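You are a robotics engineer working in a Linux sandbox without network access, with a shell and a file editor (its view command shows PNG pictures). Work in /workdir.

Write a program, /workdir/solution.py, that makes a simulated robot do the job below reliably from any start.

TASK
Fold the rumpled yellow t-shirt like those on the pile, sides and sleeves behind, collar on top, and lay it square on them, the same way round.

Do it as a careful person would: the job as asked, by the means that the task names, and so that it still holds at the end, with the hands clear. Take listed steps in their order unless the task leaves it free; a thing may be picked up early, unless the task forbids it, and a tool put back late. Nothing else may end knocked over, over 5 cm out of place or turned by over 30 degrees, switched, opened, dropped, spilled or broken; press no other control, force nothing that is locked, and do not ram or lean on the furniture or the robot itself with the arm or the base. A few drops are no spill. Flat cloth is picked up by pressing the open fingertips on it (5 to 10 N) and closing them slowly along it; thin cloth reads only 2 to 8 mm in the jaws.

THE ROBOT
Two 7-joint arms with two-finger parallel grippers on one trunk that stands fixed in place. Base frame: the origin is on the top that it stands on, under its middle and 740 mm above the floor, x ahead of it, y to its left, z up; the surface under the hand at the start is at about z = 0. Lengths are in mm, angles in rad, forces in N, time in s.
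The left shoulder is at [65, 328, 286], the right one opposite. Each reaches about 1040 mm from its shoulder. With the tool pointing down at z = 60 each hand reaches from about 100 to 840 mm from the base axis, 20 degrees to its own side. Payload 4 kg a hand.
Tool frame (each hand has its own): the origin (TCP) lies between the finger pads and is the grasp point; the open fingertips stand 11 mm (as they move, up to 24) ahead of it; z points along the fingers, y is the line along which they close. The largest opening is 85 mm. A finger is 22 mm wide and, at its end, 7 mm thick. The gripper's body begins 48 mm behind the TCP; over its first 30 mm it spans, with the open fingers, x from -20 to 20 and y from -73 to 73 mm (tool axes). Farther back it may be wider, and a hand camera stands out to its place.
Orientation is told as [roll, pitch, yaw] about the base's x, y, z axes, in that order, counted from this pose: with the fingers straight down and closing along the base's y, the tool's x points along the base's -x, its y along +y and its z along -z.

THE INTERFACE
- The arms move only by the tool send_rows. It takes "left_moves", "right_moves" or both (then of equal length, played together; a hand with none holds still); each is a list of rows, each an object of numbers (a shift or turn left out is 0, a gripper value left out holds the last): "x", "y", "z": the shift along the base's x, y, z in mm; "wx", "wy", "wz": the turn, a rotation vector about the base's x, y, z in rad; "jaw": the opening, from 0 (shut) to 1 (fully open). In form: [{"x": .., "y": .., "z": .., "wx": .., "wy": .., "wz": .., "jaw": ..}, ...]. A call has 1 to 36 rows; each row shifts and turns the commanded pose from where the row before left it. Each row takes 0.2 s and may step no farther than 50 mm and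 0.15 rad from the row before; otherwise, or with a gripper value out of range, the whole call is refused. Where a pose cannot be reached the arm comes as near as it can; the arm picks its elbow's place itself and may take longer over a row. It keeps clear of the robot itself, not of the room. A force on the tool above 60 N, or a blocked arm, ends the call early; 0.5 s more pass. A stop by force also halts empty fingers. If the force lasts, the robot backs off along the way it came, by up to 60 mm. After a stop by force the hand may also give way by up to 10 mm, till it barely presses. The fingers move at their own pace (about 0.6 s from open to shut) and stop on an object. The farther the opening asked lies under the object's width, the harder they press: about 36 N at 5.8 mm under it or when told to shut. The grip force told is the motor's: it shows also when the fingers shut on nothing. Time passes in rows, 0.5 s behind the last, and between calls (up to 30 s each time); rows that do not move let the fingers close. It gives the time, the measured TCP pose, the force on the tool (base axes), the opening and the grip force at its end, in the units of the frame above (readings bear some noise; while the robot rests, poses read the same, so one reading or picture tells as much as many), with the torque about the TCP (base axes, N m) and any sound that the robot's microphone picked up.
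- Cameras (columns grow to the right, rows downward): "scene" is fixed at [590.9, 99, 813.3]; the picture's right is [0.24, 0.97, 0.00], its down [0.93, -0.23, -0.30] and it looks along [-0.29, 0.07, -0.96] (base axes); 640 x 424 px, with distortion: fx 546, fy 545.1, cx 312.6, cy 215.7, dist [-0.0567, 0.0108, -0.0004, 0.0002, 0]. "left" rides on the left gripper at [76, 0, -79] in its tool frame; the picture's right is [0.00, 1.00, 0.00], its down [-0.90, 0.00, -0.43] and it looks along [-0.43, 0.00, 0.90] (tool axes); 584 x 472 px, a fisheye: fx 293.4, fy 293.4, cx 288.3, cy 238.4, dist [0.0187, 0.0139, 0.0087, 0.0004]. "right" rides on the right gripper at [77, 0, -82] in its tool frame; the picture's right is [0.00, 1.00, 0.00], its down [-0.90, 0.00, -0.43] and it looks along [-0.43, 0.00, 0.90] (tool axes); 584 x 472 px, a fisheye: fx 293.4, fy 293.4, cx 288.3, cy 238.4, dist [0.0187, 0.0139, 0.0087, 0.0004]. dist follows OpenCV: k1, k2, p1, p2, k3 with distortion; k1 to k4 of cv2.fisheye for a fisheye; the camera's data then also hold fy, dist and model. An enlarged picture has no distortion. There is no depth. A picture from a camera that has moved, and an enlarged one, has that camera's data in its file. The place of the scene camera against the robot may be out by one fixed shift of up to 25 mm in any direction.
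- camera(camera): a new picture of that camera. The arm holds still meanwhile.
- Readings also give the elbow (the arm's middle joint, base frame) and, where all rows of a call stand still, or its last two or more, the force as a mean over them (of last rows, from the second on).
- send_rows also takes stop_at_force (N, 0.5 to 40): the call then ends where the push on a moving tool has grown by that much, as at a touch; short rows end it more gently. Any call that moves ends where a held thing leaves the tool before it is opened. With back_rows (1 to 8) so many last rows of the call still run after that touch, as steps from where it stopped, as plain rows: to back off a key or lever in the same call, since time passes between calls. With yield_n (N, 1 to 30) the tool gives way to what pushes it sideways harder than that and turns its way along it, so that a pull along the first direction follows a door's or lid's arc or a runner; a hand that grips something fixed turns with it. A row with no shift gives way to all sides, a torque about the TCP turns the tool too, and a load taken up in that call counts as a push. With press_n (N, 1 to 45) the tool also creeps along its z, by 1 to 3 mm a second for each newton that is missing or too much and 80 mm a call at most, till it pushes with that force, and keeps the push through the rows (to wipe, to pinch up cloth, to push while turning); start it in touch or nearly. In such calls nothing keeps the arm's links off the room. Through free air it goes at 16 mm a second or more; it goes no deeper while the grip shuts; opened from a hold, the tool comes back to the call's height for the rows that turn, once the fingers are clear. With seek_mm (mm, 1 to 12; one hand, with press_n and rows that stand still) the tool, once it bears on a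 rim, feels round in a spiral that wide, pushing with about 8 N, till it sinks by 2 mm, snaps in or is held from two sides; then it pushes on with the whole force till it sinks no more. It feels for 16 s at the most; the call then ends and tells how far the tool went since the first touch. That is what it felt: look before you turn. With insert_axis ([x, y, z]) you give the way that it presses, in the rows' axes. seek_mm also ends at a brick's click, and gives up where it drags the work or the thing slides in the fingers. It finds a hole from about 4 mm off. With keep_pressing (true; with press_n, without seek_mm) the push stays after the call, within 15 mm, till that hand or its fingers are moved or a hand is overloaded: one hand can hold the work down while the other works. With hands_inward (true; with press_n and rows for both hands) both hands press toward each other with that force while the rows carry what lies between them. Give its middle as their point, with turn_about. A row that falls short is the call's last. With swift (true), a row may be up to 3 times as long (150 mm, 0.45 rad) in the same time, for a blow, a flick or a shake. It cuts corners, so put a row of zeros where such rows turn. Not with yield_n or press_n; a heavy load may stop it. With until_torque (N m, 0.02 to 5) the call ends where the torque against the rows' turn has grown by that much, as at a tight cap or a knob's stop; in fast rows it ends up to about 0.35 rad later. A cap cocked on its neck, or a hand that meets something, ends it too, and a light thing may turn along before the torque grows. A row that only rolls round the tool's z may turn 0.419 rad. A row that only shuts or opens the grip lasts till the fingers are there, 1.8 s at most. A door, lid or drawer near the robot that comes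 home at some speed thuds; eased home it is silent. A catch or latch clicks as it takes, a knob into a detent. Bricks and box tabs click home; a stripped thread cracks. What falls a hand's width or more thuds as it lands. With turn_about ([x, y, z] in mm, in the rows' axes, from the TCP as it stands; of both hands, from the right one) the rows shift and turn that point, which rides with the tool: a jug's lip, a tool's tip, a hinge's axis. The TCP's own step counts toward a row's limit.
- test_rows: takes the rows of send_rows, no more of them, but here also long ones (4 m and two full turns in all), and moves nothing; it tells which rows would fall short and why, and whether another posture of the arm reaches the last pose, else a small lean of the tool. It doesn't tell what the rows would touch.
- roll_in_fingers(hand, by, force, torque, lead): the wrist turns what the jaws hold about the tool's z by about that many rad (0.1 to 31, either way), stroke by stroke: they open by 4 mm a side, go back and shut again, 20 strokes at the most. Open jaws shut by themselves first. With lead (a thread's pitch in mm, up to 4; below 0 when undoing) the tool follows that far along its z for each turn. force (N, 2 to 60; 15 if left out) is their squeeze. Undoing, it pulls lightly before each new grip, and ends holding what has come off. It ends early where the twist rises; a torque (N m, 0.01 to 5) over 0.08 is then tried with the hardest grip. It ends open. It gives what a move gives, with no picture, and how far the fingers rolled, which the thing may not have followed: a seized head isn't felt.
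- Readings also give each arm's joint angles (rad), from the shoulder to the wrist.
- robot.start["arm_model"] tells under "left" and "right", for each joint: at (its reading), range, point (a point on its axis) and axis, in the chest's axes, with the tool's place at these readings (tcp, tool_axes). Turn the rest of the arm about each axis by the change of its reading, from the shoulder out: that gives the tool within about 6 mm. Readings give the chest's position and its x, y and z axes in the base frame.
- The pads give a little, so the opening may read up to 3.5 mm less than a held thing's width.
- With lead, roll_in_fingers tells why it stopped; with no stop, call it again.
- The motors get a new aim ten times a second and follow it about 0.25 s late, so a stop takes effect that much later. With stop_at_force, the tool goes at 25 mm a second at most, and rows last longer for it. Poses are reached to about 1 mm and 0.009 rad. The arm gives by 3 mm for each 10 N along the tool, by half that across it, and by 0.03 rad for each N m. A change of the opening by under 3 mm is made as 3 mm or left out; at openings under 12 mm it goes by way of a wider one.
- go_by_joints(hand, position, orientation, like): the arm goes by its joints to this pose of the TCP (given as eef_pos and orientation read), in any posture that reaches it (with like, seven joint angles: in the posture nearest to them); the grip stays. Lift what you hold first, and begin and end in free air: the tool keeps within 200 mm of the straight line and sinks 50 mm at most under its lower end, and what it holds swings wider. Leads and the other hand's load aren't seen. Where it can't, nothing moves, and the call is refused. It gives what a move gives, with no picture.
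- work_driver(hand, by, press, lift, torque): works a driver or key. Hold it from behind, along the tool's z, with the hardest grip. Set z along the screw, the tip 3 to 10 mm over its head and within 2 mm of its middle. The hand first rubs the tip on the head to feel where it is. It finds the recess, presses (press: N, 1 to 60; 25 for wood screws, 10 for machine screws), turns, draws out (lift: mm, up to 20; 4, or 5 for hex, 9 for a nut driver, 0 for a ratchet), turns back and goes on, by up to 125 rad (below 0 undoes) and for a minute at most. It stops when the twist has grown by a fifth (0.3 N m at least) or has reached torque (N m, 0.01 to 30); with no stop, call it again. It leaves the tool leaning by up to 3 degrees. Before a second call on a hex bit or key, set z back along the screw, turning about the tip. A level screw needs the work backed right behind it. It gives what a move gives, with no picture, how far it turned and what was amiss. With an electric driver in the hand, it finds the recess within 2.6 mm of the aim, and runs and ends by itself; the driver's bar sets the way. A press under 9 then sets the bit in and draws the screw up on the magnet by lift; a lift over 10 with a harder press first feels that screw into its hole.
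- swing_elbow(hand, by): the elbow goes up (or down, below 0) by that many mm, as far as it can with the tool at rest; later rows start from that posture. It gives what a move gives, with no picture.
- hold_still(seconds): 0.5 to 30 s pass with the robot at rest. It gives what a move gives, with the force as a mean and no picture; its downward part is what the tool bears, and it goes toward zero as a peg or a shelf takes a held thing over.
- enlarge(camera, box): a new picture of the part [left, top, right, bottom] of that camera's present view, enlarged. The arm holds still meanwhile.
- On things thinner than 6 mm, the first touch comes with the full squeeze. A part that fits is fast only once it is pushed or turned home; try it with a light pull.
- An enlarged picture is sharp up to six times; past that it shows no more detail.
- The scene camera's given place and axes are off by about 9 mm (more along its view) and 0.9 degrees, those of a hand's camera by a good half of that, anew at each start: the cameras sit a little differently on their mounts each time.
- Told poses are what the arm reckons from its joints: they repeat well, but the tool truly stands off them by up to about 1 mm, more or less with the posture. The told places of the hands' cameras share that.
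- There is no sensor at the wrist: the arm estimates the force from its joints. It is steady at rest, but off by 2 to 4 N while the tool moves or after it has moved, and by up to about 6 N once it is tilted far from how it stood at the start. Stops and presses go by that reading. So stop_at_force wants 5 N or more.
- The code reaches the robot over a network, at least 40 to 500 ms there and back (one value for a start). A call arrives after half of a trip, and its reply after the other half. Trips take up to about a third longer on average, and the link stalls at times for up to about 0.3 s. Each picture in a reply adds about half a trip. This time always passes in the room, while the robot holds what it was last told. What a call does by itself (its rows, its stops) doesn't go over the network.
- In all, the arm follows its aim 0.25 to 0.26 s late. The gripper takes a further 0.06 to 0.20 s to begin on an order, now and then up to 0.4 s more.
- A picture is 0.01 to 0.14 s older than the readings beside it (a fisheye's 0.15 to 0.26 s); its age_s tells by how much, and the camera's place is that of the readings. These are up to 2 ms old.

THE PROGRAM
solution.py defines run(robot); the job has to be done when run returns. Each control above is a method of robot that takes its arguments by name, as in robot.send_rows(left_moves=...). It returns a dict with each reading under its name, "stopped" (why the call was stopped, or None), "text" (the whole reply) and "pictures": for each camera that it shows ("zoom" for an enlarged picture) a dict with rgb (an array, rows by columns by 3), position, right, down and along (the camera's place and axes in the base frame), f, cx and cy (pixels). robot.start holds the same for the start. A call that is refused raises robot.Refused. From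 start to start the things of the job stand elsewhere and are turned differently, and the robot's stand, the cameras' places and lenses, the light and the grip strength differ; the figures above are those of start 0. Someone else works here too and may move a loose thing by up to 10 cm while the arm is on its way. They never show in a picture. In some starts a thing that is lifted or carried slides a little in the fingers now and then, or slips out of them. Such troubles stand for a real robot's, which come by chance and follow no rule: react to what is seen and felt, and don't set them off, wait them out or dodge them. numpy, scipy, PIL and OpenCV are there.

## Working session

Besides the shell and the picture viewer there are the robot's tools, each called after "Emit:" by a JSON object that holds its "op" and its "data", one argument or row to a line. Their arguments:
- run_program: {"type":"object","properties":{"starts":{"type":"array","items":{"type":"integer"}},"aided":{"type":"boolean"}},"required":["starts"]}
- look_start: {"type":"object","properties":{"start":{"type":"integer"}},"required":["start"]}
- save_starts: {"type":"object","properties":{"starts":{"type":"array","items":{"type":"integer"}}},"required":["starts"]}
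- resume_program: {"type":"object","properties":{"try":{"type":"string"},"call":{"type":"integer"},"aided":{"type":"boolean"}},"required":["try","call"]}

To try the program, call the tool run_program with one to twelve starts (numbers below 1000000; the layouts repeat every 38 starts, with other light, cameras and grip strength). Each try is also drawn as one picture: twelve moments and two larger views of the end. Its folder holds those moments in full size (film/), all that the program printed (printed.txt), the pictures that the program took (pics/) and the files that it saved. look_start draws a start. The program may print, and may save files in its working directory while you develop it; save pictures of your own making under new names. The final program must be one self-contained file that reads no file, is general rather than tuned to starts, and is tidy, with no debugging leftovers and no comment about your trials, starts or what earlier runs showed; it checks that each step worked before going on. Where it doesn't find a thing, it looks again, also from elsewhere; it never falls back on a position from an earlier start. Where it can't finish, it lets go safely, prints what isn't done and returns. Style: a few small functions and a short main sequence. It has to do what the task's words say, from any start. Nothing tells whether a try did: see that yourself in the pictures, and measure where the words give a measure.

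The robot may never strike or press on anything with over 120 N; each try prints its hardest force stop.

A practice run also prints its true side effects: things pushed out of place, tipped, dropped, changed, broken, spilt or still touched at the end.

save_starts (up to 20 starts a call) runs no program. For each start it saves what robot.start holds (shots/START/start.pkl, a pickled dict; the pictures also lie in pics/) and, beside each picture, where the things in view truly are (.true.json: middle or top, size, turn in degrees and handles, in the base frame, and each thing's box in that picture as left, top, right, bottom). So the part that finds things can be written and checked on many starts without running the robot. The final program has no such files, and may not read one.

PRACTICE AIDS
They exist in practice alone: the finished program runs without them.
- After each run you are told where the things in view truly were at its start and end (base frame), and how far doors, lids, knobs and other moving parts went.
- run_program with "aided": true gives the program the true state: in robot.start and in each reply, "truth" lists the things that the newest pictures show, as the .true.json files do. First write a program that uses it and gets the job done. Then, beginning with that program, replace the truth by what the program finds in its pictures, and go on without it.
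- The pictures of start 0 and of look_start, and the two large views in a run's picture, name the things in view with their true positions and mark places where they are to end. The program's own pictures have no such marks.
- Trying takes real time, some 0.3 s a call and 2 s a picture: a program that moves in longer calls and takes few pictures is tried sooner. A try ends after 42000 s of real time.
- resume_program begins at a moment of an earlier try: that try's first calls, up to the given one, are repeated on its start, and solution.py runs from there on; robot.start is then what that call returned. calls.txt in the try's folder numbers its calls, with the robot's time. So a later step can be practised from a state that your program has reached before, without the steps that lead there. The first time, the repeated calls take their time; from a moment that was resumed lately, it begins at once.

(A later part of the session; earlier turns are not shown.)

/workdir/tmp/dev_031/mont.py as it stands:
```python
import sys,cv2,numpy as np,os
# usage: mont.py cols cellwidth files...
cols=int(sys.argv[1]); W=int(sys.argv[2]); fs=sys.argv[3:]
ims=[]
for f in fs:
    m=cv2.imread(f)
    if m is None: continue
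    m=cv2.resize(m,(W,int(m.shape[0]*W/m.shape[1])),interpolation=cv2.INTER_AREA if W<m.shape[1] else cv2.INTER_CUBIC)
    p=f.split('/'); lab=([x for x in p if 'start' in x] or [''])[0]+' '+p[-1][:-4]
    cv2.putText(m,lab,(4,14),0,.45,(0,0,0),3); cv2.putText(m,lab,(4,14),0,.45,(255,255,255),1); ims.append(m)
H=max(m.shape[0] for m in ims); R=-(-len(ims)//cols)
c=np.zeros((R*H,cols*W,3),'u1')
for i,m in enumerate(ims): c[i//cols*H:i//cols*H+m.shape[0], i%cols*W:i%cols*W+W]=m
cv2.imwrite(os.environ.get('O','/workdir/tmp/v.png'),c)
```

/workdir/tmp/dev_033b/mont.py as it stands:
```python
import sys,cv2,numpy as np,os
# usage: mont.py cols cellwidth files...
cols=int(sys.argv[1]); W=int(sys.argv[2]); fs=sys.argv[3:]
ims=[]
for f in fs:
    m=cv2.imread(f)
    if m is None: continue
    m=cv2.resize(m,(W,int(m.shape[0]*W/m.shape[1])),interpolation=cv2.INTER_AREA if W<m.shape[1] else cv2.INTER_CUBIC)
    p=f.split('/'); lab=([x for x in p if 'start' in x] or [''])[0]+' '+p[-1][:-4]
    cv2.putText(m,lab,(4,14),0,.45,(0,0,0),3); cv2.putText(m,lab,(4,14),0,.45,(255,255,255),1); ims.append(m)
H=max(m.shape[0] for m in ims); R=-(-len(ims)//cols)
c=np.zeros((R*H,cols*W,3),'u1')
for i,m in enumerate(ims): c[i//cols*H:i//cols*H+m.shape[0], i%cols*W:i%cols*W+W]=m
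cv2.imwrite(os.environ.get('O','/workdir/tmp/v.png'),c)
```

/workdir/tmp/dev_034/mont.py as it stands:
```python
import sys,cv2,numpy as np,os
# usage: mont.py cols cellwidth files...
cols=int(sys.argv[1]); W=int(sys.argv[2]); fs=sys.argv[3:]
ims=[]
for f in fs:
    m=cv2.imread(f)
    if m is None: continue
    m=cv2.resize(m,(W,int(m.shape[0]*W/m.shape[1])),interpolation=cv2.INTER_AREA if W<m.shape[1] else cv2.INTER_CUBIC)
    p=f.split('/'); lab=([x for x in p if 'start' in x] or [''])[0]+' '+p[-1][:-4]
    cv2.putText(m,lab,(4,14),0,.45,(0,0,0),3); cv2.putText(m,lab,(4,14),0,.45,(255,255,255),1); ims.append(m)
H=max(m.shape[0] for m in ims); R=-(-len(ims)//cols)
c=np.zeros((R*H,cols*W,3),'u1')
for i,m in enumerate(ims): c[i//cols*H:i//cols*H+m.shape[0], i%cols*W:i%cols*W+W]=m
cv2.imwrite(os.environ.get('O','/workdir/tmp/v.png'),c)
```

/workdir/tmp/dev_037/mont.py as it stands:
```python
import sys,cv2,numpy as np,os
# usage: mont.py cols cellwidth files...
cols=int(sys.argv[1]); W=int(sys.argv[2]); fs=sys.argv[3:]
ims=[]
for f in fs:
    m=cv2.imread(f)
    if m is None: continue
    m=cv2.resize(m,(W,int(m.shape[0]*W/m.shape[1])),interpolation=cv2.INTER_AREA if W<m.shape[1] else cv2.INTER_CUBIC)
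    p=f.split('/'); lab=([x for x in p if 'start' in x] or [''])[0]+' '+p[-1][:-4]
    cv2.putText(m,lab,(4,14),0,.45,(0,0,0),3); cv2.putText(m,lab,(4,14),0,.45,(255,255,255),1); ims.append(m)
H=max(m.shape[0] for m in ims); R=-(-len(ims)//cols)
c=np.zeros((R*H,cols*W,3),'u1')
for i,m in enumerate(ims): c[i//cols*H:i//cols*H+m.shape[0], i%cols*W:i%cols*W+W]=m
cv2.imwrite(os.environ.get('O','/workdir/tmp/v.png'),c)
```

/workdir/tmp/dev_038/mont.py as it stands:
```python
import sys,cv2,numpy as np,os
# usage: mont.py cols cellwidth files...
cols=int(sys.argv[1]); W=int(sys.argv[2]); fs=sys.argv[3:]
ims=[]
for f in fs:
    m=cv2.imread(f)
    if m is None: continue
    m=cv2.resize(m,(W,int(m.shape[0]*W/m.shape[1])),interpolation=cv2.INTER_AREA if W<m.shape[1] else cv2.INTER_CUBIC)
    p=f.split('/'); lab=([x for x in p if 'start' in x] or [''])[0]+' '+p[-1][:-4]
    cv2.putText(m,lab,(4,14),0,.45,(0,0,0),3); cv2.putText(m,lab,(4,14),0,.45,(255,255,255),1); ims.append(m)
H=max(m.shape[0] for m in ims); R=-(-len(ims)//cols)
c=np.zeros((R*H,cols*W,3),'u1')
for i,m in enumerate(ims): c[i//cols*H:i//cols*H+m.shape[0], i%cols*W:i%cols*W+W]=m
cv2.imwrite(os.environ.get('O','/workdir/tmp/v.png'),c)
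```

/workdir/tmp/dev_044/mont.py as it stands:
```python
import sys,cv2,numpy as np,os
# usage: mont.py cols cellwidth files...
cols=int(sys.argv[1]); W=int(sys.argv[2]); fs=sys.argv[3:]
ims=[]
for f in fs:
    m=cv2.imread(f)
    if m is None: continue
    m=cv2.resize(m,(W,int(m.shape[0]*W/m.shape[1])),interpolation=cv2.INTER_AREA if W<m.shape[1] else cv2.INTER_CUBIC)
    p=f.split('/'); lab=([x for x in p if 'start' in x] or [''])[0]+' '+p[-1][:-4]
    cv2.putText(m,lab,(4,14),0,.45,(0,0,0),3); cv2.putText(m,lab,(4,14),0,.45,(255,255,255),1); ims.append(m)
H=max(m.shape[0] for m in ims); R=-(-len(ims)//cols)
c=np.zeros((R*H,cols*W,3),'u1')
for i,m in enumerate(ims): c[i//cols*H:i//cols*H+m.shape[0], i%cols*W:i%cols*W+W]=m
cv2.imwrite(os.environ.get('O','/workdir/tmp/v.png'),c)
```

```bash
cd /workdir; cat dev/x_far.py dev/rs.py dev/p0_debug.py tmp/rv.sh tmp/l38.py tmp/lp.py; ls runs | tail -40
```

```text
def resumed(robot):
    R = CFG['resume']; robot.start.update(R['start']); arms = Arms(robot)
    for h in HANDS: arms.camera_error[h] = np.array(R[h])
    b = Bench.__new__(Bench); b.arms = arms; b.room_map = np.full(SHAPE, 500.); b.pile = arms.pile = p = Pile.__new__(Pile); arms.table = b.room_map > 0
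    p.middle = np.array(R['pile'][:2]); p.width, p.long, p.top = R['pile'][2:5]; p.up = toward(np.radians(R['pile'][5])); b.check_pile = lambda s: 0
    b.half, b.long = 0.85 * p.width, 1.92 * p.long
    s = Shirt.__new__(Shirt); s.arms = arms; s.place = np.array(R['half']) / [1, 1, 57.3]; s.see(s.point([320, 0]), 10); s.place = ahead(s.place, s.ends(0)[0])
    try:
        tidy(b, s)
        globals()[CFG.get('how', 'stack')](b, s)
        inspect(b, s)
    except Exception:
        log('CRASH', __import__('traceback').format_exc())


def camera_z(path):
    return path[:, 2] + turn_of(path).apply([-76, 0, 103])[:, 2]


def far_paths(bench, start, long, width):
    arms, pile = bench.arms, bench.pile
    far = np.sign(left_of(-pile.up) @ pile.middle)
    grips = OUTWARD * (width / 2 - CFG.get('inset', INSET)) + [0, -far * CFG.get('near', 16)]
    end = ahead(np.r_[pile.middle - CFG.get('short', 6) * far * left_of(-pile.up), heading(-pile.up)], long / 2 - TAB + CFG.get('shift', 22))
    paths = easiest(arms, carrying(grips, -ONWARD, ahead(start, NIP), end, packet_lay(long - TAB, pile.top)))
    for hand, path in paths.items():
        arm = arms.arm[hand]
        across = toward(np.linspace(start[2], start[2] + wrap(end[2] - start[2]), 4)[[0, 0, 1, 2, 3]] + np.pi / 2)
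        lean = np.clip(0.6 * path[-1, 4:6] @ across[-1], -CFG.get('fore', 0.48), CFG.get('fore', 0.48))
        path[:4, 4:6] += lean * across[:4]; path[0, 2] += 8 * abs(lean)
    fine = {h: arms.arm[h].within_reach(between(p[5:-1], p[6:], np.linspace(0, 1, 21)[1:])) for h, p in paths.items()}
    ok = np.all([(arms.arm[h].shortfall(p) < CFG.get('margin', 8)).ravel() & (camera_z(p.reshape(-1, 7)) > 30) for h, p in fine.items()], 0)
    i, j = divmod(np.flatnonzero(ok)[-1], 20)
    rest = paths['right'][5 + i:]
    paths = {h: np.vstack([p[:6 + i], fine[h][i, j]]) for h, p in paths.items()}
    return {**paths, 'rest': rest}


def measure(shirt):
    across = np.arange(-60, 61, 15)
    slope, crease = np.polyfit(across, [shirt.ends(y)[0] for y in across], 1)
    long = shirt.rim[:, 0].max() - crease
    right, left = np.median([shirt.edges(crease + share * long) for share in (0.15, 0.3, 0.45, 0.6, 0.75)], 0)
    return np.r_[shirt.point([crease, (right + left) / 2]), shirt.place[2] - np.arctan(slope) / 2], long, left - right


def snap(arms, tag):
    _N[0] += 1
    for c in ('scene', *HANDS):
        cv2.imwrite(f'q{_N[0]:02d}_{tag}_{c}.png', arms.robot.camera(camera=c)['pictures'][c]['rgb'][..., ::-1])


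def far_a(bench, shirt):
    arms = bench.arms
    paths = far_paths(bench, *measure(shirt)); log('paths', *[(h, p.round(2).tolist()) for h, p in paths.items()])
    rest = paths.pop('rest')
    pinch(bench, paths, ONWARD, jaw=0.5, thickness=3)
    follow(arms, paths, 30); snap(arms, 'down')
    let_go(arms, ['left'])
    follow(arms, {'right': rest}, 30)
    let_go(arms, ['right'], np.r_[-45 * bench.pile.up, 8])


def far_b(bench, shirt):
    arms, pile = bench.arms, bench.pile
    far = left_of(pile.up) * np.sign(left_of(pile.up) @ pile.middle)
    paths = far_paths(bench, *measure(shirt)); log('paths', *[(h, p.round(2).tolist()) for h, p in paths.items()])
    rest = paths.pop('rest')
    pinch(bench, paths, ONWARD, jaw=0.5, thickness=3)
    follow(arms, paths, 30)
    let_go(arms, ['left'])
    follow(arms, {'right': rest}, 30); snap(arms, 'down')
    arms.move({'right': arms.at('right', jaw=0.33)}, {'right': arms.at('right', np.r_[CFG.get('out', 35) * far, 0], jaw=0.33)})
    let_go(arms, ['right'], np.r_[-50 * pile.up, CFG.get('rise', 4)])
import sys,pickle,re,json,numpy as np
# rs.py 037_start328 "dict(...)" -> solution.py that resumes at the carry
run=sys.argv[1]; cfg=eval(sys.argv[2]); L=open(f'/workdir/runs/{run}/log.txt').read().split('\n')
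num=lambda k,i=0:[float(x) for x in re.findall(r'-?\d+\.?\d*',[l for l in L if l.startswith(k)][i])]
s=int(run.split('start')[1]); import os
d=pickle.load(open(f"/workdir/shots/{s if os.path.exists(f'/workdir/shots/{s}') else s%38}/start.pkl",'rb'))
st=json.loads(json.dumps({k:d[k] for k in ('arm_model','chest position')},default=lambda a:a.tolist()))
cfg['resume']=dict(start=st,left=num('calib')[1:7],right=num('calib')[7:13],pile=num('pile',1),half=num('half')[:3])
src=''.join(open('/workdir/dev/'+f).read() for f in ('p1_vision.py','p0_debug.py','p2_motion.py','p3_look.py','p4_plan.py','p5_steps.py','x_far.py'))
src+=f"\n\ndef configure(robot):\n    CFG.update({cfg}); log('cfg', {eval(sys.argv[2])})\n"
open('/workdir/solution.py','w').write(src)
import time as _time  #D
_T0 = _time.time(); _N = [0]; _E = [0]; CFG = {}  #D
def log(*a):  #D
    with open('log.txt', 'a') as f: print(*[np.round(x, 2).tolist() if isinstance(x, (np.ndarray, float)) else x for x in a], file=f)  #D
def show(name, pic, mask=None, marks=(), z=4):  #D
    im = from_above(pic, pic['rgb'], z, cv2.INTER_LINEAR)[..., ::-1].copy()  #D
    if mask is not None: cv2.drawContours(im, cv2.findContours(mask.astype('u1'), cv2.RETR_EXTERNAL, cv2.CHAIN_APPROX_NONE)[0], -1, (255, 0, 0), 1)  #D
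    for m in marks: cv2.circle(im, tuple(int(v) for v in ((np.array(m)[:2] - ORIGIN) / CELL)[::-1]), 3, (0, 0, 255), -1)  #D
    c = np.argwhere(mask).mean(0).astype(int) if mask is not None and mask.any() else np.array([330, 400])  #D
    im = np.pad(im, ((160, 160), (160, 160), (0, 0)))[c[0]:c[0] + 320, c[1]:c[1] + 320][::-1, ::-1]  #D
    _N[0] += 1; cv2.imwrite(f'd{_N[0]:02d}_{name}.png', im)  #D
def truth(tag, r):  #D
    for t in r.get('truth', []):  #D
        log('   TRUE', tag, *[f'{k}={v}' for k, v in t.items() if k not in ('box', 'tilt')])  #D
def show_bench(b, pics):  #D
    im = np.zeros((*SHAPE, 3), 'u1')  #D
    for p in pics[::-1]:  #D
        ok = from_above(p, p['labels'], 0) > 0; im[ok] = from_above(p, p['rgb'], 0, cv2.INTER_LINEAR)[ok][..., ::-1]  #D
    im[abs(b.room_map) < 3] = (0, 0, 255); im[abs(b.pile.distance(GRID)) < 2] = (255, 0, 255)  #D
    h = np.array([[0, 158], [262, 158], [270, 205], [385, 160], [428, 60], [412, 0.]]); h = turned(np.vstack([h, (h * [1, -1])[::-1]]), b.site[2]) + b.site[:2]  #D
    cv2.polylines(im, [((h - ORIGIN) / CELL)[:, ::-1].astype('i4')], True, (255, 0, 0), 2)  #D
    _N[0] += 1; cv2.imwrite(f'd{_N[0]:02d}_bench.png', im[60:700, 80:720][::-1, ::-1])  #D
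def end_pictures(arms, pile):  #D
    pic = arms.picture('left'); u, v = project(pic, np.r_[pile.middle, pile.top][None]); r = pic['f'] * 170 / length(pic['position'] - np.r_[pile.middle, 50])  #D
    box = [int(max(0, u[0] - r)), int(max(0, v[0] - r)), int(min(583, u[0] + r)), int(min(471, v[0] + r))]  #D
    _E[0] += 1; cv2.imwrite(f'z_end{_E[0]}.png', arms.robot.enlarge(camera='left', box=box)['pictures']['zoom']['rgb'][..., ::-1])  #D
    out = unit(pile.middle - arms.arm['right'].foot); side = left_of(pile.up); side = side * np.sign(side @ out); d = unit(side + 0.4 * out)  #D
    if arms.travel({'right': pose(pile.middle - 240 * d, 70, heading(d) + np.pi, 1.1 * d, 1)}):  #D
        pic = arms.picture('right'); u, v = project(pic, np.r_[pile.middle, pile.top][None]); r = pic['f'] * 160 / length(pic['position'] - np.r_[pile.middle, 50])  #D
        box = [int(max(0, u[0] - r)), int(max(0, v[0] - r * 0.55)), int(min(583, u[0] + r)), int(min(471, v[0] + r * 0.55))]  #D
        cv2.imwrite(f'z_side{_E[0]}.png', arms.robot.enlarge(camera='right', box=box)['pictures']['zoom']['rgb'][..., ::-1])  #D
    arms.travel({})  #D
VARIANTS = [{}]  #D
def configure(robot):  #D
    CFG.update(VARIANTS[variant(robot) % len(VARIANTS)]); log('cfg', CFG)  #D
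def resumed(robot):  #D
    R = CFG['resume']; robot.start.update(R['start']); arms = Arms(robot)  #D
    for h in HANDS: arms.camera_error[h] = np.array(R[h])  #D
    b = Bench.__new__(Bench); b.arms = arms; b.room_map = np.full(SHAPE, 500.); b.pile = arms.pile = p = Pile.__new__(Pile)  #D
    p.middle = np.array(R['pile'][:2]); p.width, p.long, p.top = R['pile'][2:5]; p.up = toward(np.radians(R['pile'][5])); b.check_pile = lambda s: 0  #D
    s = Shirt.__new__(Shirt); s.arms = arms; s.place = np.array(R['half']) / [1, 1, 57.3]; s.see(s.point([320, 0]), 10); s.place = ahead(s.place, s.ends(0)[0])  #D
    stack(b, s)  #D
    with suppress(Trouble): inspect(b, s)  #D
def probe(arms, tag, paths):  #D
    a, b = (arms.at(h)[:3] for h in paths); f = frame_between(np.array([a[:2], b[:2]])); r = arms.robot.camera(camera='scene'); _N[0] += 1  #D
    cv2.imwrite(f'p{_N[0]:02d}_{tag}.png', r['pictures']['scene']['rgb'][..., ::-1]); T = [t for t in r.get('truth', []) if 'yellow' in t['name']]  #D
    if CFG['probe'] > 1: [cv2.imwrite(f'q{_N[0]:02d}_{tag}_{h}.png', arms.robot.camera(camera=h)['pictures'][h]['rgb'][..., ::-1]) for h in HANDS]  #D
    if not T: T = [t for t in arms.robot.camera(camera='left').get('truth', []) if 'yellow' in t['name']]  #D
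    for t in T: log('probe', tag, 'hands z', a[2], b[2], *[[*turned(np.array(p[:2]) - f[:2], -f[2]).round().astype(int).tolist(), int(p[2])] for p in [*t['own_corners'], t['neck'], t['centre']]])  #D
def probed(bench, paths, stroke):  #D
    arms = bench.arms; probe(arms, 'pinched', paths)  #D
    for tag, i, j in (('lifted', 0, 2), ('over', 1, 5), ('touch', 4, 6), ('mid', 5, 7), ('down', 6, 9)):  #D
        follow(arms, {h: p[i:j] for h, p in paths.items()}, 30); probe(arms, tag, paths)  #D
    let_go(arms, paths, stroke); probe(arms, 'free', paths)  #D
cd /workdir; d=$(ls -d runs/* | tail -1); date; grep -A12 -E "^(paths|carry)" $d/log.txt | grep -E "pinch|follow|let_go|reach" | cut -c1-200; python3 - $d <<'P'
import sys,re,numpy as np
L=open(sys.argv[1]+'/log.txt').read(); S=open(sys.argv[1]+'/solution.py').read(); p=eval(re.search(r"'pile': (\[.*?\])",S).group(1))
m=re.findall(r'TRUE end name=yellow t-shirt centre=(\[.*?\]) corners=(\[\[.*?\]\]) top_z=(\S+) own_corners=(\[\[.*?\]\]) lies_open=(\S+) neck=(\[.*?\])',L)
c,k,tz,own,op,n=(np.array(eval(x)) for x in m[-1]); a=np.radians(p[5]); R=np.array([[np.cos(a),np.sin(a),0],[-np.sin(a),np.cos(a),0],[0,0,1]]); f=lambda v:((v-[*p[:2],0])@R.T).round().astype(int)
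k=f(k); k=k[np.lexsort((k[:,1]>0,k[:,0]>0))]; print('corners',k.tolist(),'neck',f(n),'centre',f(c),'top',tz,'open',op,'own',f(own).tolist(),re.findall(r'^end .*',L,re.M))
P
python3 dev/mont.py 4 400 $d/z_end1.png $d/z_side1.png $(ls $d/q*_left.png $d/q*_right.png 2>/dev/null)
exec(open('l24.py').read().split("if __name__")[0]); import re,glob
log=lambda *a:0
seen={}
for d in sorted(glob.glob('/workdir/runs/0[0-3]?_start*')):
    try: L=open(d+'/log.txt').read()
    except: continue
    pl=re.findall(r'^pile (\[.*?\]) (\S+) (\S+) (\S+) (\S+)',L,re.M); pk=re.findall(r'^(?:half|flat) (\[.*?\])',L,re.M); pk=[x for x in pk if x.count(',')==2 and x.count('[')==1]
    if pl and pk and len(eval(pk[-1]))==3: seen[int(d.split('start')[1])%38]=(d,[eval(x) for x in pl[-1]],eval(pk[-1]))
for n,(d,pl,pk) in sorted(seen.items()):
    s=int(d.split('start')[1]); import os
    arms=Arms(types.SimpleNamespace(start=pickle.load(open(f'/workdir/shots/{s if os.path.exists(f"/workdir/shots/{s}") else n}/start.pkl','rb')))); b.arms=arms; arms.pile=p
    p.middle=np.array(pl[0]); p.width,p.long,p.top=pl[1:4]; p.up=toward(np.radians(pl[4]))
    P=packet_paths(b,b.packet_track(ahead(np.array(pk)/[1,1,57.3],205),(229,188)))
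    print(n,d[-12:],p.middle.round(),round(pl[4]),*[(h,arms.arm[h].gets_to(q).astype(int),arms.arm[h].shortfall(arms.arm[h].within_reach(q)).max().round().item(),(q[:,2]+turn_of(q).apply(CAMERA)[:,2])[[0,-1]].round()) for h,q in P.items()])
print(set(range(38))-set(seen))
exec(open('l24.py').read().split("if __name__")[0])
follow=lambda a,P,step:print('follow',{h:(len(q),q[-1].round(1).tolist()) for h,q in P.items()})
let_go=lambda a,h,s=None:print('let_go',list(h),s)
for mid in ([981,-189],[930,-189],[879,-187]):
    p.middle=np.array(mid,float); print(mid); lay_packet(b,packet_paths(b,b.packet_track(np.array([477,-105,-2.665]),(229,180))))
038_start412
038_start413
038_start414
038_start415
038_start416
038_start417
038_start418
038_start419
038_start420
038_start421
038_start422
038_start423
039_start328
040_start328
041_start328
042_start328
043_start428
043_start430
043_start431
043_start440
043_start442
043_start446
043_start449
043_start469
043_start480
043_start507
043_start518
043_start556
049_start1034
049_start1050
049_start1058
049_start424
049_start425
049_start427
049_start429
049_start432
049_start433
049_start434
049_start436
049_start545
```

```bash
cd /workdir/tmp; cat l24.py; python3 l38.py 2>&1 | cut -c1-220; cat judge.py ends.py
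```

```text
import sys,pickle,numpy as np
exec(''.join(open('/workdir/dev/'+f).read() for f in ('p1_vision.py','p0_debug.py','p2_motion.py','p3_look.py','p4_plan.py','p5_steps.py')))
np.set_printoptions(suppress=True,linewidth=200,precision=2)
import types
arms=Arms(types.SimpleNamespace(start=pickle.load(open('/workdir/shots/328/start.pkl','rb'))))
b=Bench.__new__(Bench); b.arms=arms; b.pile=arms.pile=p=Pile.__new__(Pile); p.middle=np.array([981.,-189]); p.width,p.long,p.top=185,224,36; p.up=toward(np.radians(92.5))
def rep(track):
    paths=easiest(arms,track); print('cost',awkward(arms,track))
    for h,P in paths.items(): print(h); print(np.c_[P[:,:4],P[:,4:6]@p.up,P[:,4:6]@left_of(p.up),arms.arm[h].shortfall(P)][[0,4,5,6,7,8]])
if __name__=='__main__':
    print(vars(arms.arm['left'])); rep(b.packet_track(np.array([472,-105,-2.6]),(229,180)))
0 /031_start38 [292. 402.] -133 ('right', array([1, 1, 1, 1, 1, 1, 1, 1, 1]), -0.0, array([ 94., 136.])) ('left', array([1, 1, 1, 1, 1, 1, 1, 1, 1]), -68.0, array([108., 149.]))
1 /034_start39 [537. 327.] -178 ('right', array([1, 1, 1, 1, 1, 1, 1, 1, 1]), -1.0, array([ 78., 112.])) ('left', array([1, 1, 1, 1, 1, 1, 1, 1, 1]), -2.0, array([109., 164.]))
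2 037_start306 [541. 273.] 137 ('right', array([1, 1, 1, 1, 1, 1, 1, 1, 1]), -0.0, array([104., 155.])) ('left', array([1, 1, 1, 1, 1, 1, 1, 1, 1]), -4.0, array([113., 163.]))
3 037_start231 [753. 204.] 138 ('right', array([1, 1, 1, 1, 1, 1, 1, 1, 1]), -1.0, array([76., 97.])) ('left', array([1, 1, 1, 1, 1, 1, 1, 1, 1]), -4.0, array([126., 189.]))
4 s/023_start4 [587. 382.] -173 ('right', array([1, 1, 1, 1, 1, 1, 1, 1, 1]), -1.0, array([70., 91.])) ('left', array([1, 1, 1, 1, 1, 1, 1, 1, 1]), -3.0, array([109., 169.]))
5 037_start309 [543. 345.] 137 ('right', array([1, 1, 1, 1, 1, 1, 1, 1, 1]), -0.0, array([ 98., 141.])) ('left', array([1, 1, 1, 1, 1, 1, 1, 1, 1]), -7.0, array([112., 160.]))
6 /031_start44 [291. 402.] -133 ('right', array([1, 1, 1, 1, 1, 1, 1, 1, 1]), -1.0, array([ 93., 134.])) ('left', array([1, 1, 1, 1, 1, 1, 1, 1, 1]), -67.0, array([108., 149.]))
7 /034_start45 [536. 325.] 180 ('right', array([1, 1, 1, 1, 1, 1, 1, 1, 1]), -1.0, array([ 79., 109.])) ('left', array([1, 1, 1, 1, 1, 1, 1, 1, 1]), -2.0, array([109., 160.]))
8 037_start312 [388. 375.] -177 ('right', array([1, 1, 1, 1, 1, 1, 1, 1, 1]), -1.0, array([ 84., 121.])) ('left', array([1, 1, 1, 1, 1, 1, 1, 1, 1]), -40.0, array([108., 153.]))
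9 /034_start47 [487. 377.] -178 ('right', array([1, 1, 1, 1, 1, 1, 1, 1, 1]), -0.0, array([ 76., 103.])) ('left', array([1, 1, 1, 1, 1, 1, 1, 1, 1]), -0.0, array([109., 156.]))
10 /030_start48 [823. 274.] 137 ('right', array([1, 1, 1, 1, 1, 1, 1, 1, 1]), -2.0, array([65., 59.])) ('left', array([1, 1, 1, 1, 1, 1, 1, 1, 1]), -0.0, array([131., 190.]))
11 /031_start49 [286. 376.] -177 ('right', array([1, 1, 1, 1, 1, 1, 1, 1, 1]), -2.0, array([ 92., 132.])) ('left', array([1, 1, 1, 1, 1, 1, 1, 1, 1]), -64.0, array([108., 153.]))
12 /031_start50 [821. 203.] 136 ('right', array([1, 1, 1, 1, 1, 1, 1, 1, 1]), -1.0, array([65., 76.])) ('left', array([1, 1, 1, 1, 1, 1, 1, 1, 1]), -0.0, array([131., 188.]))
13 /037_start89 [ 881. -189.] 93 ('left', array([1, 1, 1, 1, 1, 1, 1, 1, 1]), -0.0, array([65., 42.])) ('right', array([1, 1, 1, 1, 1, 1, 1, 1, 1]), -0.0, array([132., 169.]))
14 /033_start52 [680. 275.] 136 ('right', array([1, 1, 1, 1, 1, 1, 1, 1, 1]), -2.0, array([ 87., 127.])) ('left', array([1, 1, 1, 1, 1, 1, 1, 1, 1]), -2.0, array([123., 186.]))
15 /034_start53 [292. 400.] -134 ('right', array([1, 1, 1, 1, 1, 1, 1, 1, 1]), -3.0, array([ 93., 134.])) ('left', array([1, 1, 1, 1, 1, 1, 1, 1, 1]), -67.0, array([108., 149.]))
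16 037_start320 [387. 376.] -177 ('right', array([1, 1, 1, 1, 1, 1, 1, 1, 1]), -2.0, array([ 84., 121.])) ('left', array([1, 1, 1, 1, 1, 1, 1, 1, 1]), -40.0, array([108., 153.]))
17 /037_start55 [489. 378.] -178 ('right', array([1, 1, 1, 1, 1, 1, 1, 1, 1]), -1.0, array([ 76., 104.])) ('left', array([1, 1, 1, 1, 1, 1, 1, 1, 1]), -0.0, array([109., 155.]))
18 034_start132 [470. 275.] 137 ('right', array([1, 1, 1, 1, 1, 1, 1, 1, 1]), -12.0, array([108., 152.])) ('left', array([1, 1, 1, 1, 1, 1, 1, 1, 1]), -5.0, array([108., 145.]))
19 /030_start57 [291. 400.] -133 ('right', array([1, 1, 1, 1, 1, 1, 1, 1, 1]), -1.0, array([ 94., 140.])) ('left', array([1, 1, 1, 1, 1, 1, 1, 1, 1]), -64.0, array([108., 153.]))
20 /033_start58 [539. 201.] 137 ('right', array([1, 1, 1, 1, 1, 1, 1, 1, 1]), -6.0, array([108., 144.])) ('left', array([1, 1, 1, 1, 1, 1, 1, 1, 1]), -4.0, array([113., 166.]))
21 037_start325 [682. 415.] 137 ('right', array([1, 1, 1, 1, 1, 1, 1, 1, 1]), -0.0, array([70., 89.])) ('left', array([1, 1, 1, 1, 1, 1, 1, 1, 1]), -1.0, array([124., 184.]))
22 /033_start60 [753. 273.] 138 ('right', array([1, 1, 1, 1, 1, 1, 1, 1, 1]), -1.0, array([71., 90.])) ('left', array([1, 1, 1, 1, 1, 1, 1, 1, 1]), -0.0, array([128., 194.]))
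23 /030_start61 [291. 379.] -178 ('right', array([1, 1, 1, 1, 1, 1, 1, 1, 1]), -1.0, array([ 92., 127.])) ('left', array([1, 1, 1, 1, 1, 1, 1, 1, 1]), -68.0, array([108., 149.]))
24 037_start328 [ 981. -189.] 93 ('left', array([1, 1, 1, 1, 1, 1, 1, 0, 0]), 43.0, array([65.,  8.])) ('right', array([1, 1, 1, 1, 1, 1, 1, 1, 1]), -0.0, array([135., 160.]))
25 037_start329 [682. 276.] 138 ('right', array([1, 1, 1, 1, 1, 1, 1, 1, 1]), -0.0, array([ 82., 105.])) ('left', array([1, 1, 1, 1, 1, 1, 1, 1, 1]), -0.0, array([123., 186.]))
27 /031_start65 [687. 206.] 136 ('right', array([1, 1, 1, 1, 1, 1, 1, 1, 1]), -1.0, array([ 89., 111.])) ('left', array([1, 1, 1, 1, 1, 1, 1, 1, 1]), -7.0, array([123., 179.]))
28 /034_start66 [255. 434.] -133 ('right', array([1, 1, 1, 1, 1, 1, 1, 1, 1]), -2.0, array([ 90., 127.])) ('left', array([1, 1, 1, 1, 1, 1, 1, 1, 1]), -65.0, array([108., 149.]))
29 /034_start67 [438. 326.] -178 ('right', array([1, 1, 1, 1, 1, 1, 1, 1, 1]), -3.0, array([ 86., 121.])) ('left', array([1, 1, 1, 1, 1, 1, 1, 1, 1]), -19.0, array([108., 149.]))
30 /030_start68 [491. 376.] -179 ('right', array([1, 1, 1, 1, 1, 1, 1, 1, 1]), -2.0, array([76., 99.])) ('left', array([1, 1, 1, 1, 1, 1, 1, 1, 1]), -1.0, array([109., 152.]))
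31 /030_start69 [588. 376.] -176 ('right', array([1, 1, 1, 1, 1, 1, 1, 1, 1]), -2.0, array([69., 91.])) ('left', array([1, 1, 1, 1, 1, 1, 1, 1, 1]), -2.0, array([110., 171.]))
32 /010_start32 [337. 427.] -178 ('right', array([1, 1, 1, 1, 1, 1, 1, 1, 1]), -0.0, array([ 81., 114.])) ('left', array([1, 1, 1, 1, 1, 1, 1, 1, 1]), -56.0, array([108., 153.]))
33 /030_start71 [291. 399.] -134 ('right', array([1, 1, 1, 1, 1, 1, 1, 1, 1]), -4.0, array([ 93., 135.])) ('left', array([1, 1, 1, 1, 1, 1, 1, 1, 1]), -67.0, array([108., 149.]))
37 037_start303 [611. 344.] 137 ('right', array([1, 1, 1, 1, 1, 1, 1, 1, 1]), -0.0, array([ 90., 128.])) ('left', array([1, 1, 1, 1, 1, 1, 1, 1, 1]), -2.0, array([118., 174.]))
{26, 35, 34, 36}
# judge.py RUN : the stacked shirt against the pile's true rectangle, from the program's own pictures
import sys; from rg import *
from multiprocessing import Pool
def true_pile(s):
    for n in range(s%38,340,38):
        for f in glob.glob(f'/workdir/shots/{n}/pics/*.true.json'):
            d=json.load(open(f))
            for t in (d if isinstance(d,list) else next(v for v in d.values() if isinstance(v,list))):
                if 'green' in t['name']: return t
def one(run):
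    M=NEW; s=int(run.split('start')[1]); P=load(run); k=next(i for i in range(len(P)) if P[i]['hand']==P[i+1]['hand']=='left')
    E=M.camera_errors([full(M,p) for p in P[k:k+4]]+[p for i in range(k+4,k+12,2) for p in two(M,P,i)])
    t=true_pile(s); p=M.Pile.__new__(M.Pile); p.width,p.long=189,229
    if t: p.middle=np.array(t['centre'][:2]); p.up=M.toward(np.radians(next(v for k,v in t.items() if k in('yaw','turn','turned','yaw_deg'))+90.))
    else: p.middle=np.array([{13:877.,24:977.}[s%38],-187]); p.up=M.toward(np.radians(91.))
    pics=two(M,P,len(P)-2,E=E); sh=M.Shirt.__new__(M.Shirt); sh.pics=pics; sh.mask=M.shirt_patch(pics,np.array([46,66]),p.distance(M.GRID)<100); sh.outline=M.outline(sh.mask); sh.place=np.r_[p.middle,M.heading(p.up)]
    sides=np.median([sh.edges(l) for l in range(-70,61,10)],0); ends=np.array([np.median([sh.ends(y)[0] for y in(-60,0,60)]),sh.rim[:,0].max()])
    b=types.SimpleNamespace(pile=types.SimpleNamespace(top=42),arms=types.SimpleNamespace(table=p.distance(M.GRID)<100))
    txt='%d L%d size %3.0f x %3.0f | edges off: sides %3.0f %3.0f fold %3.0f collar %3.0f | worst point outside %3.0f | loose %2.0f'%(s,s%38,np.ptp(sides),np.ptp(ends),*(sides-[-94.5,94.5]),*(ends-[-114.5,114.5]),p.distance(sh.outline).max(),M.sticking_out(b,sh))
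    g=np.stack(np.meshgrid(np.arange(170,-170,-.9),np.arange(150,-150,-.9),indexing='ij'),-1); W=np.dstack([sh.point(g),np.full(g.shape[:2],62)])
    pic=min(pics,key=lambda q:M.length(q['position'][:2]-p.middle)); im=cv2.remap(pic['rgb'],*M.project(pic,W),cv2.INTER_CUBIC)[...,::-1].copy()
    cv2.rectangle(im,(int((150-94.5)/.9),int((170-114.5)/.9)),(int((150+94.5)/.9),int((170+114.5)/.9)),(255,0,255),1); cv2.putText(im,str(s),(3,16),0,.6,(0,0,0),2)
    return txt,im
exec(''.join(open('/workdir/dev/'+f).read() for f in('p4_plan.py','p5_steps.py')),NEW.__dict__)
runs=sorted((d.split('/')[-1] for d in glob.glob(f'/workdir/runs/{sys.argv[1]}_start*')),key=lambda d:int(d.split('start')[1]))
with Pool(2) as pool: R=pool.map(one,runs)
print(*[r[0] for r in R],sep='\n'); sheet([r[1] for r in R],4)
import sys,re,json,glob,numpy as np,pickle
# ends.py RUN : true end state in the pile's frame
run=sys.argv[1]
PY={}
for d in sorted(glob.glob(f'/workdir/runs/{run}_start*'),key=lambda d:int(d.split('start')[1])):
    L=open(d+'/log.txt').read(); s=int(d.split('start')[1])
    m=re.findall(r'TRUE end name=yellow t-shirt centre=(\[.*?\]) corners=(\[\[.*?\]\]) top_z=(\S+) own_corners=.*? lies_open=(\S+) neck=(\[.*?\])',L)
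    cfg=re.findall(r'^cfg (.*)',L,re.M)
    if not m: print(s,'no end',re.findall(r'^(?:TROUBLE|CRASH).*',L,re.M)); continue
    c,k,tz,op,n=(np.array(eval(x)) for x in m[-1])
    p=re.findall(r'^pile (\[.*?\]) \S+ \S+ (\S+) (\S+)',L,re.M)[-1]; mid=np.array(eval(p[0])); a=np.radians(float(p[2]))
    R=np.array([[np.cos(a),np.sin(a)],[-np.sin(a),np.cos(a)]])
    k2=(k[:,:2]-mid)@R.T; k2=k2[np.lexsort((k2[:,1]>0,k2[:,0]>0))]
    print(s,cfg[-1] if cfg else '','fold',k2[:2].round().astype(int).tolist(),'collar',k2[2:].round().astype(int).tolist(),'neck',((n[:2]-mid)@R.T).round(),'z',c[2],'top',tz,'open',op,'| seen',re.findall(r'^end (.*)',L,re.M)[-1])
```

```bash
cd /workdir; for s in 431 469 507; do echo == $s; grep -E "^(pile|half|carry|track stack|end|packet)" runs/043_start$s/log.txt | cut -c1-330; grep -A8 "^carry" runs/043_start$s/log.txt | cut -c1-220; done; python3 dev/mont.py 3 500 runs/043_start431/z_end1.png runs/043_start469/z_end1.png runs/043_start507/z_end1.png runs/043_start431/z_side1.png runs/043_start469/z_side1.png runs/043_start507/z_side1.png
```

```text
== 431
pile [879.57, -190.35] 186.0 225.61 36.0 92.54
pile [880.52, -190.05] 184.5 226.33 36.0 93.09
half [621.69, 120.92, -150.77] [[36.0, -58.25], [41.63, 58.25]] [[368.12, -58.25], [368.12, 58.25]] 0.0
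packet [440.05, 19.23, -150.77] [0.0, -92.05] [229.42, 93.09] [[-90.0, -90.0, -91.0, -91.0, -91.0, -91.0, -91.0, -90.0, -91.0, -91.0], [93.0, 92.0, 90.0, 90.0, 89.0, 90.0, 86.0, 84.0, 85.0, 85.0]]
packet [441.52, 17.19, -152.95] [-0.0, -91.38] [227.83, 91.53] [[5.0, 218.0], [1.0, 214.0], [2.0, 223.0]]
pile [879.72, -190.06] 185.61 225.56 36.0 92.73
track stack -0.87 left: [401.46, 59.83, 8.84, -1.08, 0.22, -0.43, 0.0] -> [815.36, -280.76, 60.0, 0.06, 1.08, -0.3, 0.0] right: [452.73, -37.97, 7.76, 2.05, 0.16, -0.31, 0.0] -> [926.24, -287.94, 60.0, 3.19, 0.55, 0.63, 0.0]
carry -0.02 226.15 178.42
end [-84.8, 97.47] [-125.22, 98.62] loose 5.02 fill 0.89
carry -0.02 226.15 178.42
  travel[36] t=275.8 r=1366 l:[395, 70, 130] F[-3, 0, -2] w42.8 q-1.1,2.5 r:[449, -32, 130] F[-2, -1, 0] w42.4 q-0.2,-2.2
  travel[2] t=276.9 r=1367 l:[396, 70, 130] F[-3, 0, -2] w42.8 q-1.1,2.5 r:[449, -32, 131] F[-2, -1, 0] w42.4 q-0.2,-2.2
  pinch[3] t=279.3 r=1375 l:[396, 69, 31] F[-3, -1, 4] w43.3 q-0.9,1.7 r:[449, -30, 31] F[-2, 1, 3] w42.4 q-0.1,-2.3
  pinch[9] t=282.8 r=1450 l:[397, 69, 32] F[-1, 0, 8] w6.9 q-0.9,1.7 r:[449, -31, 33] F[-3, 1, 6] w7.6 q-0.1,-2.3
  follow[36] t=291.5 r=1634 l:[794, -233, 112] F[-2, 0, -1] w6.4 q1.3,-0.9 r:[912, -257, 115] F[-5, 1, 0] w6.9 q-1.0,0.3
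  follow[3] t=292.8 r=1669 l:[796, -272, 72] F[-2, 1, 4] w6.4 q1.4,-1.1 r:[913, -302, 74] F[-4, 1, 3] w7.1 q-1.0,0.4
  let_go[5] t=296.1 r=1741 l:[798, -316, 72] F[-6, 2, 3] w28.4 q2.0,-1.7 r:[915, -347, 80] F[-3, 2, 0] w28.0 q-1.0,0.4
  let_go[3] t=297.6 r=1756 l:[796, -301, 159] F[-6, -1, -1] w28.4 q1.6,-1.2 r:[915, -362, 169] F[-4, 0, 0] w28.0 q-1.0,0.4
== 469
pile [880.59, -189.27] 184.26 223.23 36.0 92.39
pile [880.55, -189.54] 184.84 221.64 36.0 91.27
half [623.69, 110.95, -149.62] [[39.37, -58.42], [53.57, 58.42]] [[371.78, -58.42], [371.78, 58.42]] 0.0
packet [438.72, 2.46, -149.62] [-0.49, -94.78] [224.55, 93.35] [[-90.0, -91.0, -92.0, -92.0, -92.0, -92.0, -94.0, -94.0, -93.0, -93.0], [93.0, 90.0, 89.0, 89.0, 88.0, 93.0, 90.0, 89.0, 88.0, 86.0]]
packet [439.34, 1.64, -151.03] [0.0, -92.6] [223.44, 95.0] [[2.0, 213.0], [0.0, 211.0], [7.0, 215.0]]
pile [877.91, -188.48] 182.69 220.97 40.0 92.12
track stack -0.85 left: [398.13, 44.57, 8.84, -1.08, 0.23, -0.42, 0.0] -> [812.03, -275.39, 64.0, 0.04, 1.04, -0.27, 0.0] right: [451.69, -56.13, 7.76, 2.06, 0.16, -0.3, 0.0] -> [926.48, -283.96, 64.0, 3.18, 0.55, 0.63, 0.0]
carry 0.03 221.22 182.06
end [-78.49, 107.71] [-112.08, 98.56] loose 4.98 fill 0.89
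carry 0.03 221.22 182.06
  travel[36] t=252.7 r=1242 l:[394, 56, 130] F[1, 0, -1] w42.9 q-0.9,2.6 r:[448, -48, 130] F[-1, 1, 0] w42.5 q-0.0,-2.1
  travel[2] t=253.7 r=1243 l:[394, 56, 130] F[0, 0, 0] w42.9 q-0.9,2.6 r:[448, -48, 130] F[0, 1, 0] w42.5 q-0.0,-2.1
  pinch[3] t=255.7 r=1251 l:[393, 54, 32] F[1, 1, 2] w43.3 q0.1,2.8 r:[448, -49, 32] F[-2, 0, 2] w42.9 q0.0,-2.2
  pinch[9] t=263.6 r=1412 l:[395, 54, 32] F[1, 2, 7] w6.7 q0.1,2.8 r:[449, -48, 33] F[-2, -1, 8] w7.8 q0.0,-2.2
  follow[36] t=272.1 r=1562 l:[790, -228, 116] F[3, 2, -1] w6.3 q-0.6,1.6 r:[912, -253, 117] F[-2, 0, 1] w6.7 q-0.9,0.3
  follow[3] t=273.2 r=1591 l:[791, -268, 75] F[6, 4, 1] w6.3 q-0.4,1.3 r:[914, -298, 77] F[-3, 2, 1] w6.7 q-0.9,0.4
  let_go[4] t=276.0 r=1655 l:[790, -312, 74] F[5, 4, -2] w28.5 q-0.3,0.9 r:[915, -343, 83] F[-2, 0, -1] w27.8 q-0.9,0.4
  let_go[3] t=277.9 r=1670 l:[790, -296, 163] F[3, 3, -3] w28.5 q-0.3,0.9 r:[915, -358, 172] F[-1, -2, 0] w27.8 q-0.9,0.4
== 507
pile [878.49, -189.53] 184.09 224.05 36.0 92.54
pile [878.67, -189.99] 184.27 225.21 36.0 92.66
half [619.71, 116.23, -148.4] [[36.0, -58.14], [48.33, 58.14]] [[366.46, -58.14], [366.46, 58.14]] 0.0
packet [440.21, 5.76, -148.4] [-0.48, -94.61] [224.1, 91.56] [[-93.0, -92.0, -93.0, -92.0, -92.0, -92.0, -94.0, -92.0, -93.0, -92.0], [91.0, 91.0, 89.0, 89.0, 90.0, 91.0, 90.0, 89.0, 89.0, 88.0]]
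packet [440.16, 6.58, -148.77] [0.0, -93.76] [224.18, 92.54] [[3.0, 213.0], [0.0, 208.0], [6.0, 217.0]]
pile [879.02, -189.35] 184.08 224.33 36.0 92.86
track stack -0.87 left: [397.03, 47.41, 8.84, -1.03, 0.25, -0.41, 0.0] -> [813.69, -278.04, 60.0, 0.05, 1.06, -0.28, 0.0] right: [455.41, -49.8, 7.88, 2.11, 0.19, -0.31, 0.0] -> [927.57, -284.88, 60.0, 3.19, 0.57, 0.63, 0.0]
carry 0.01 222.22 181.4
end [-81.6, 103.74] [-123.65, 98.51] loose 4.63 fill 0.89
carry 0.01 222.22 181.4
  travel[36] t=298.1 r=1460 l:[392, 57, 130] F[0, -1, 0] w42.6 q-0.8,2.5 r:[451, -42, 130] F[1, 0, 0] w42.9 q-0.2,-2.2
  travel[2] t=299.4 r=1461 l:[393, 57, 130] F[-1, -2, 0] w42.6 q-0.8,2.5 r:[451, -42, 130] F[1, 0, 0] w42.9 q-0.2,-2.2
  pinch[3] t=301.6 r=1470 l:[391, 56, 32] F[0, -2, 6] w42.9 q0.2,2.7 r:[451, -42, 31] F[0, 1, 3] w42.9 q-0.1,-2.3
  pinch[9] t=306.2 r=1561 l:[391, 58, 33] F[-1, -2, 8] w7.2 q0.2,2.8 r:[451, -41, 33] F[0, 4, 7] w7.6 q-0.1,-2.3
  follow[36] t=315.7 r=1747 l:[792, -232, 112] F[1, 0, -1] w6.8 q1.3,-0.9 r:[913, -255, 115] F[-3, 2, 1] w6.5 q-1.0,0.3
  follow[3] t=317.3 r=1783 l:[794, -270, 74] F[0, 3, 6] w6.8 q1.4,-1.0 r:[914, -300, 74] F[-4, 6, 3] w6.8 q-1.0,0.4
  let_go[4] t=320.5 r=1839 l:[794, -314, 71] F[-2, 2, 2] w28.1 q1.8,-1.5 r:[916, -345, 80] F[1, 4, 1] w28.5 q-1.0,0.4
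  let_go[3] t=322.7 r=1855 l:[793, -300, 160] F[-2, 2, 2] w28.1 q1.4,-1.1 r:[916, -361, 170] F[1, 2, -1] w28.9 q-1.0,0.4
```

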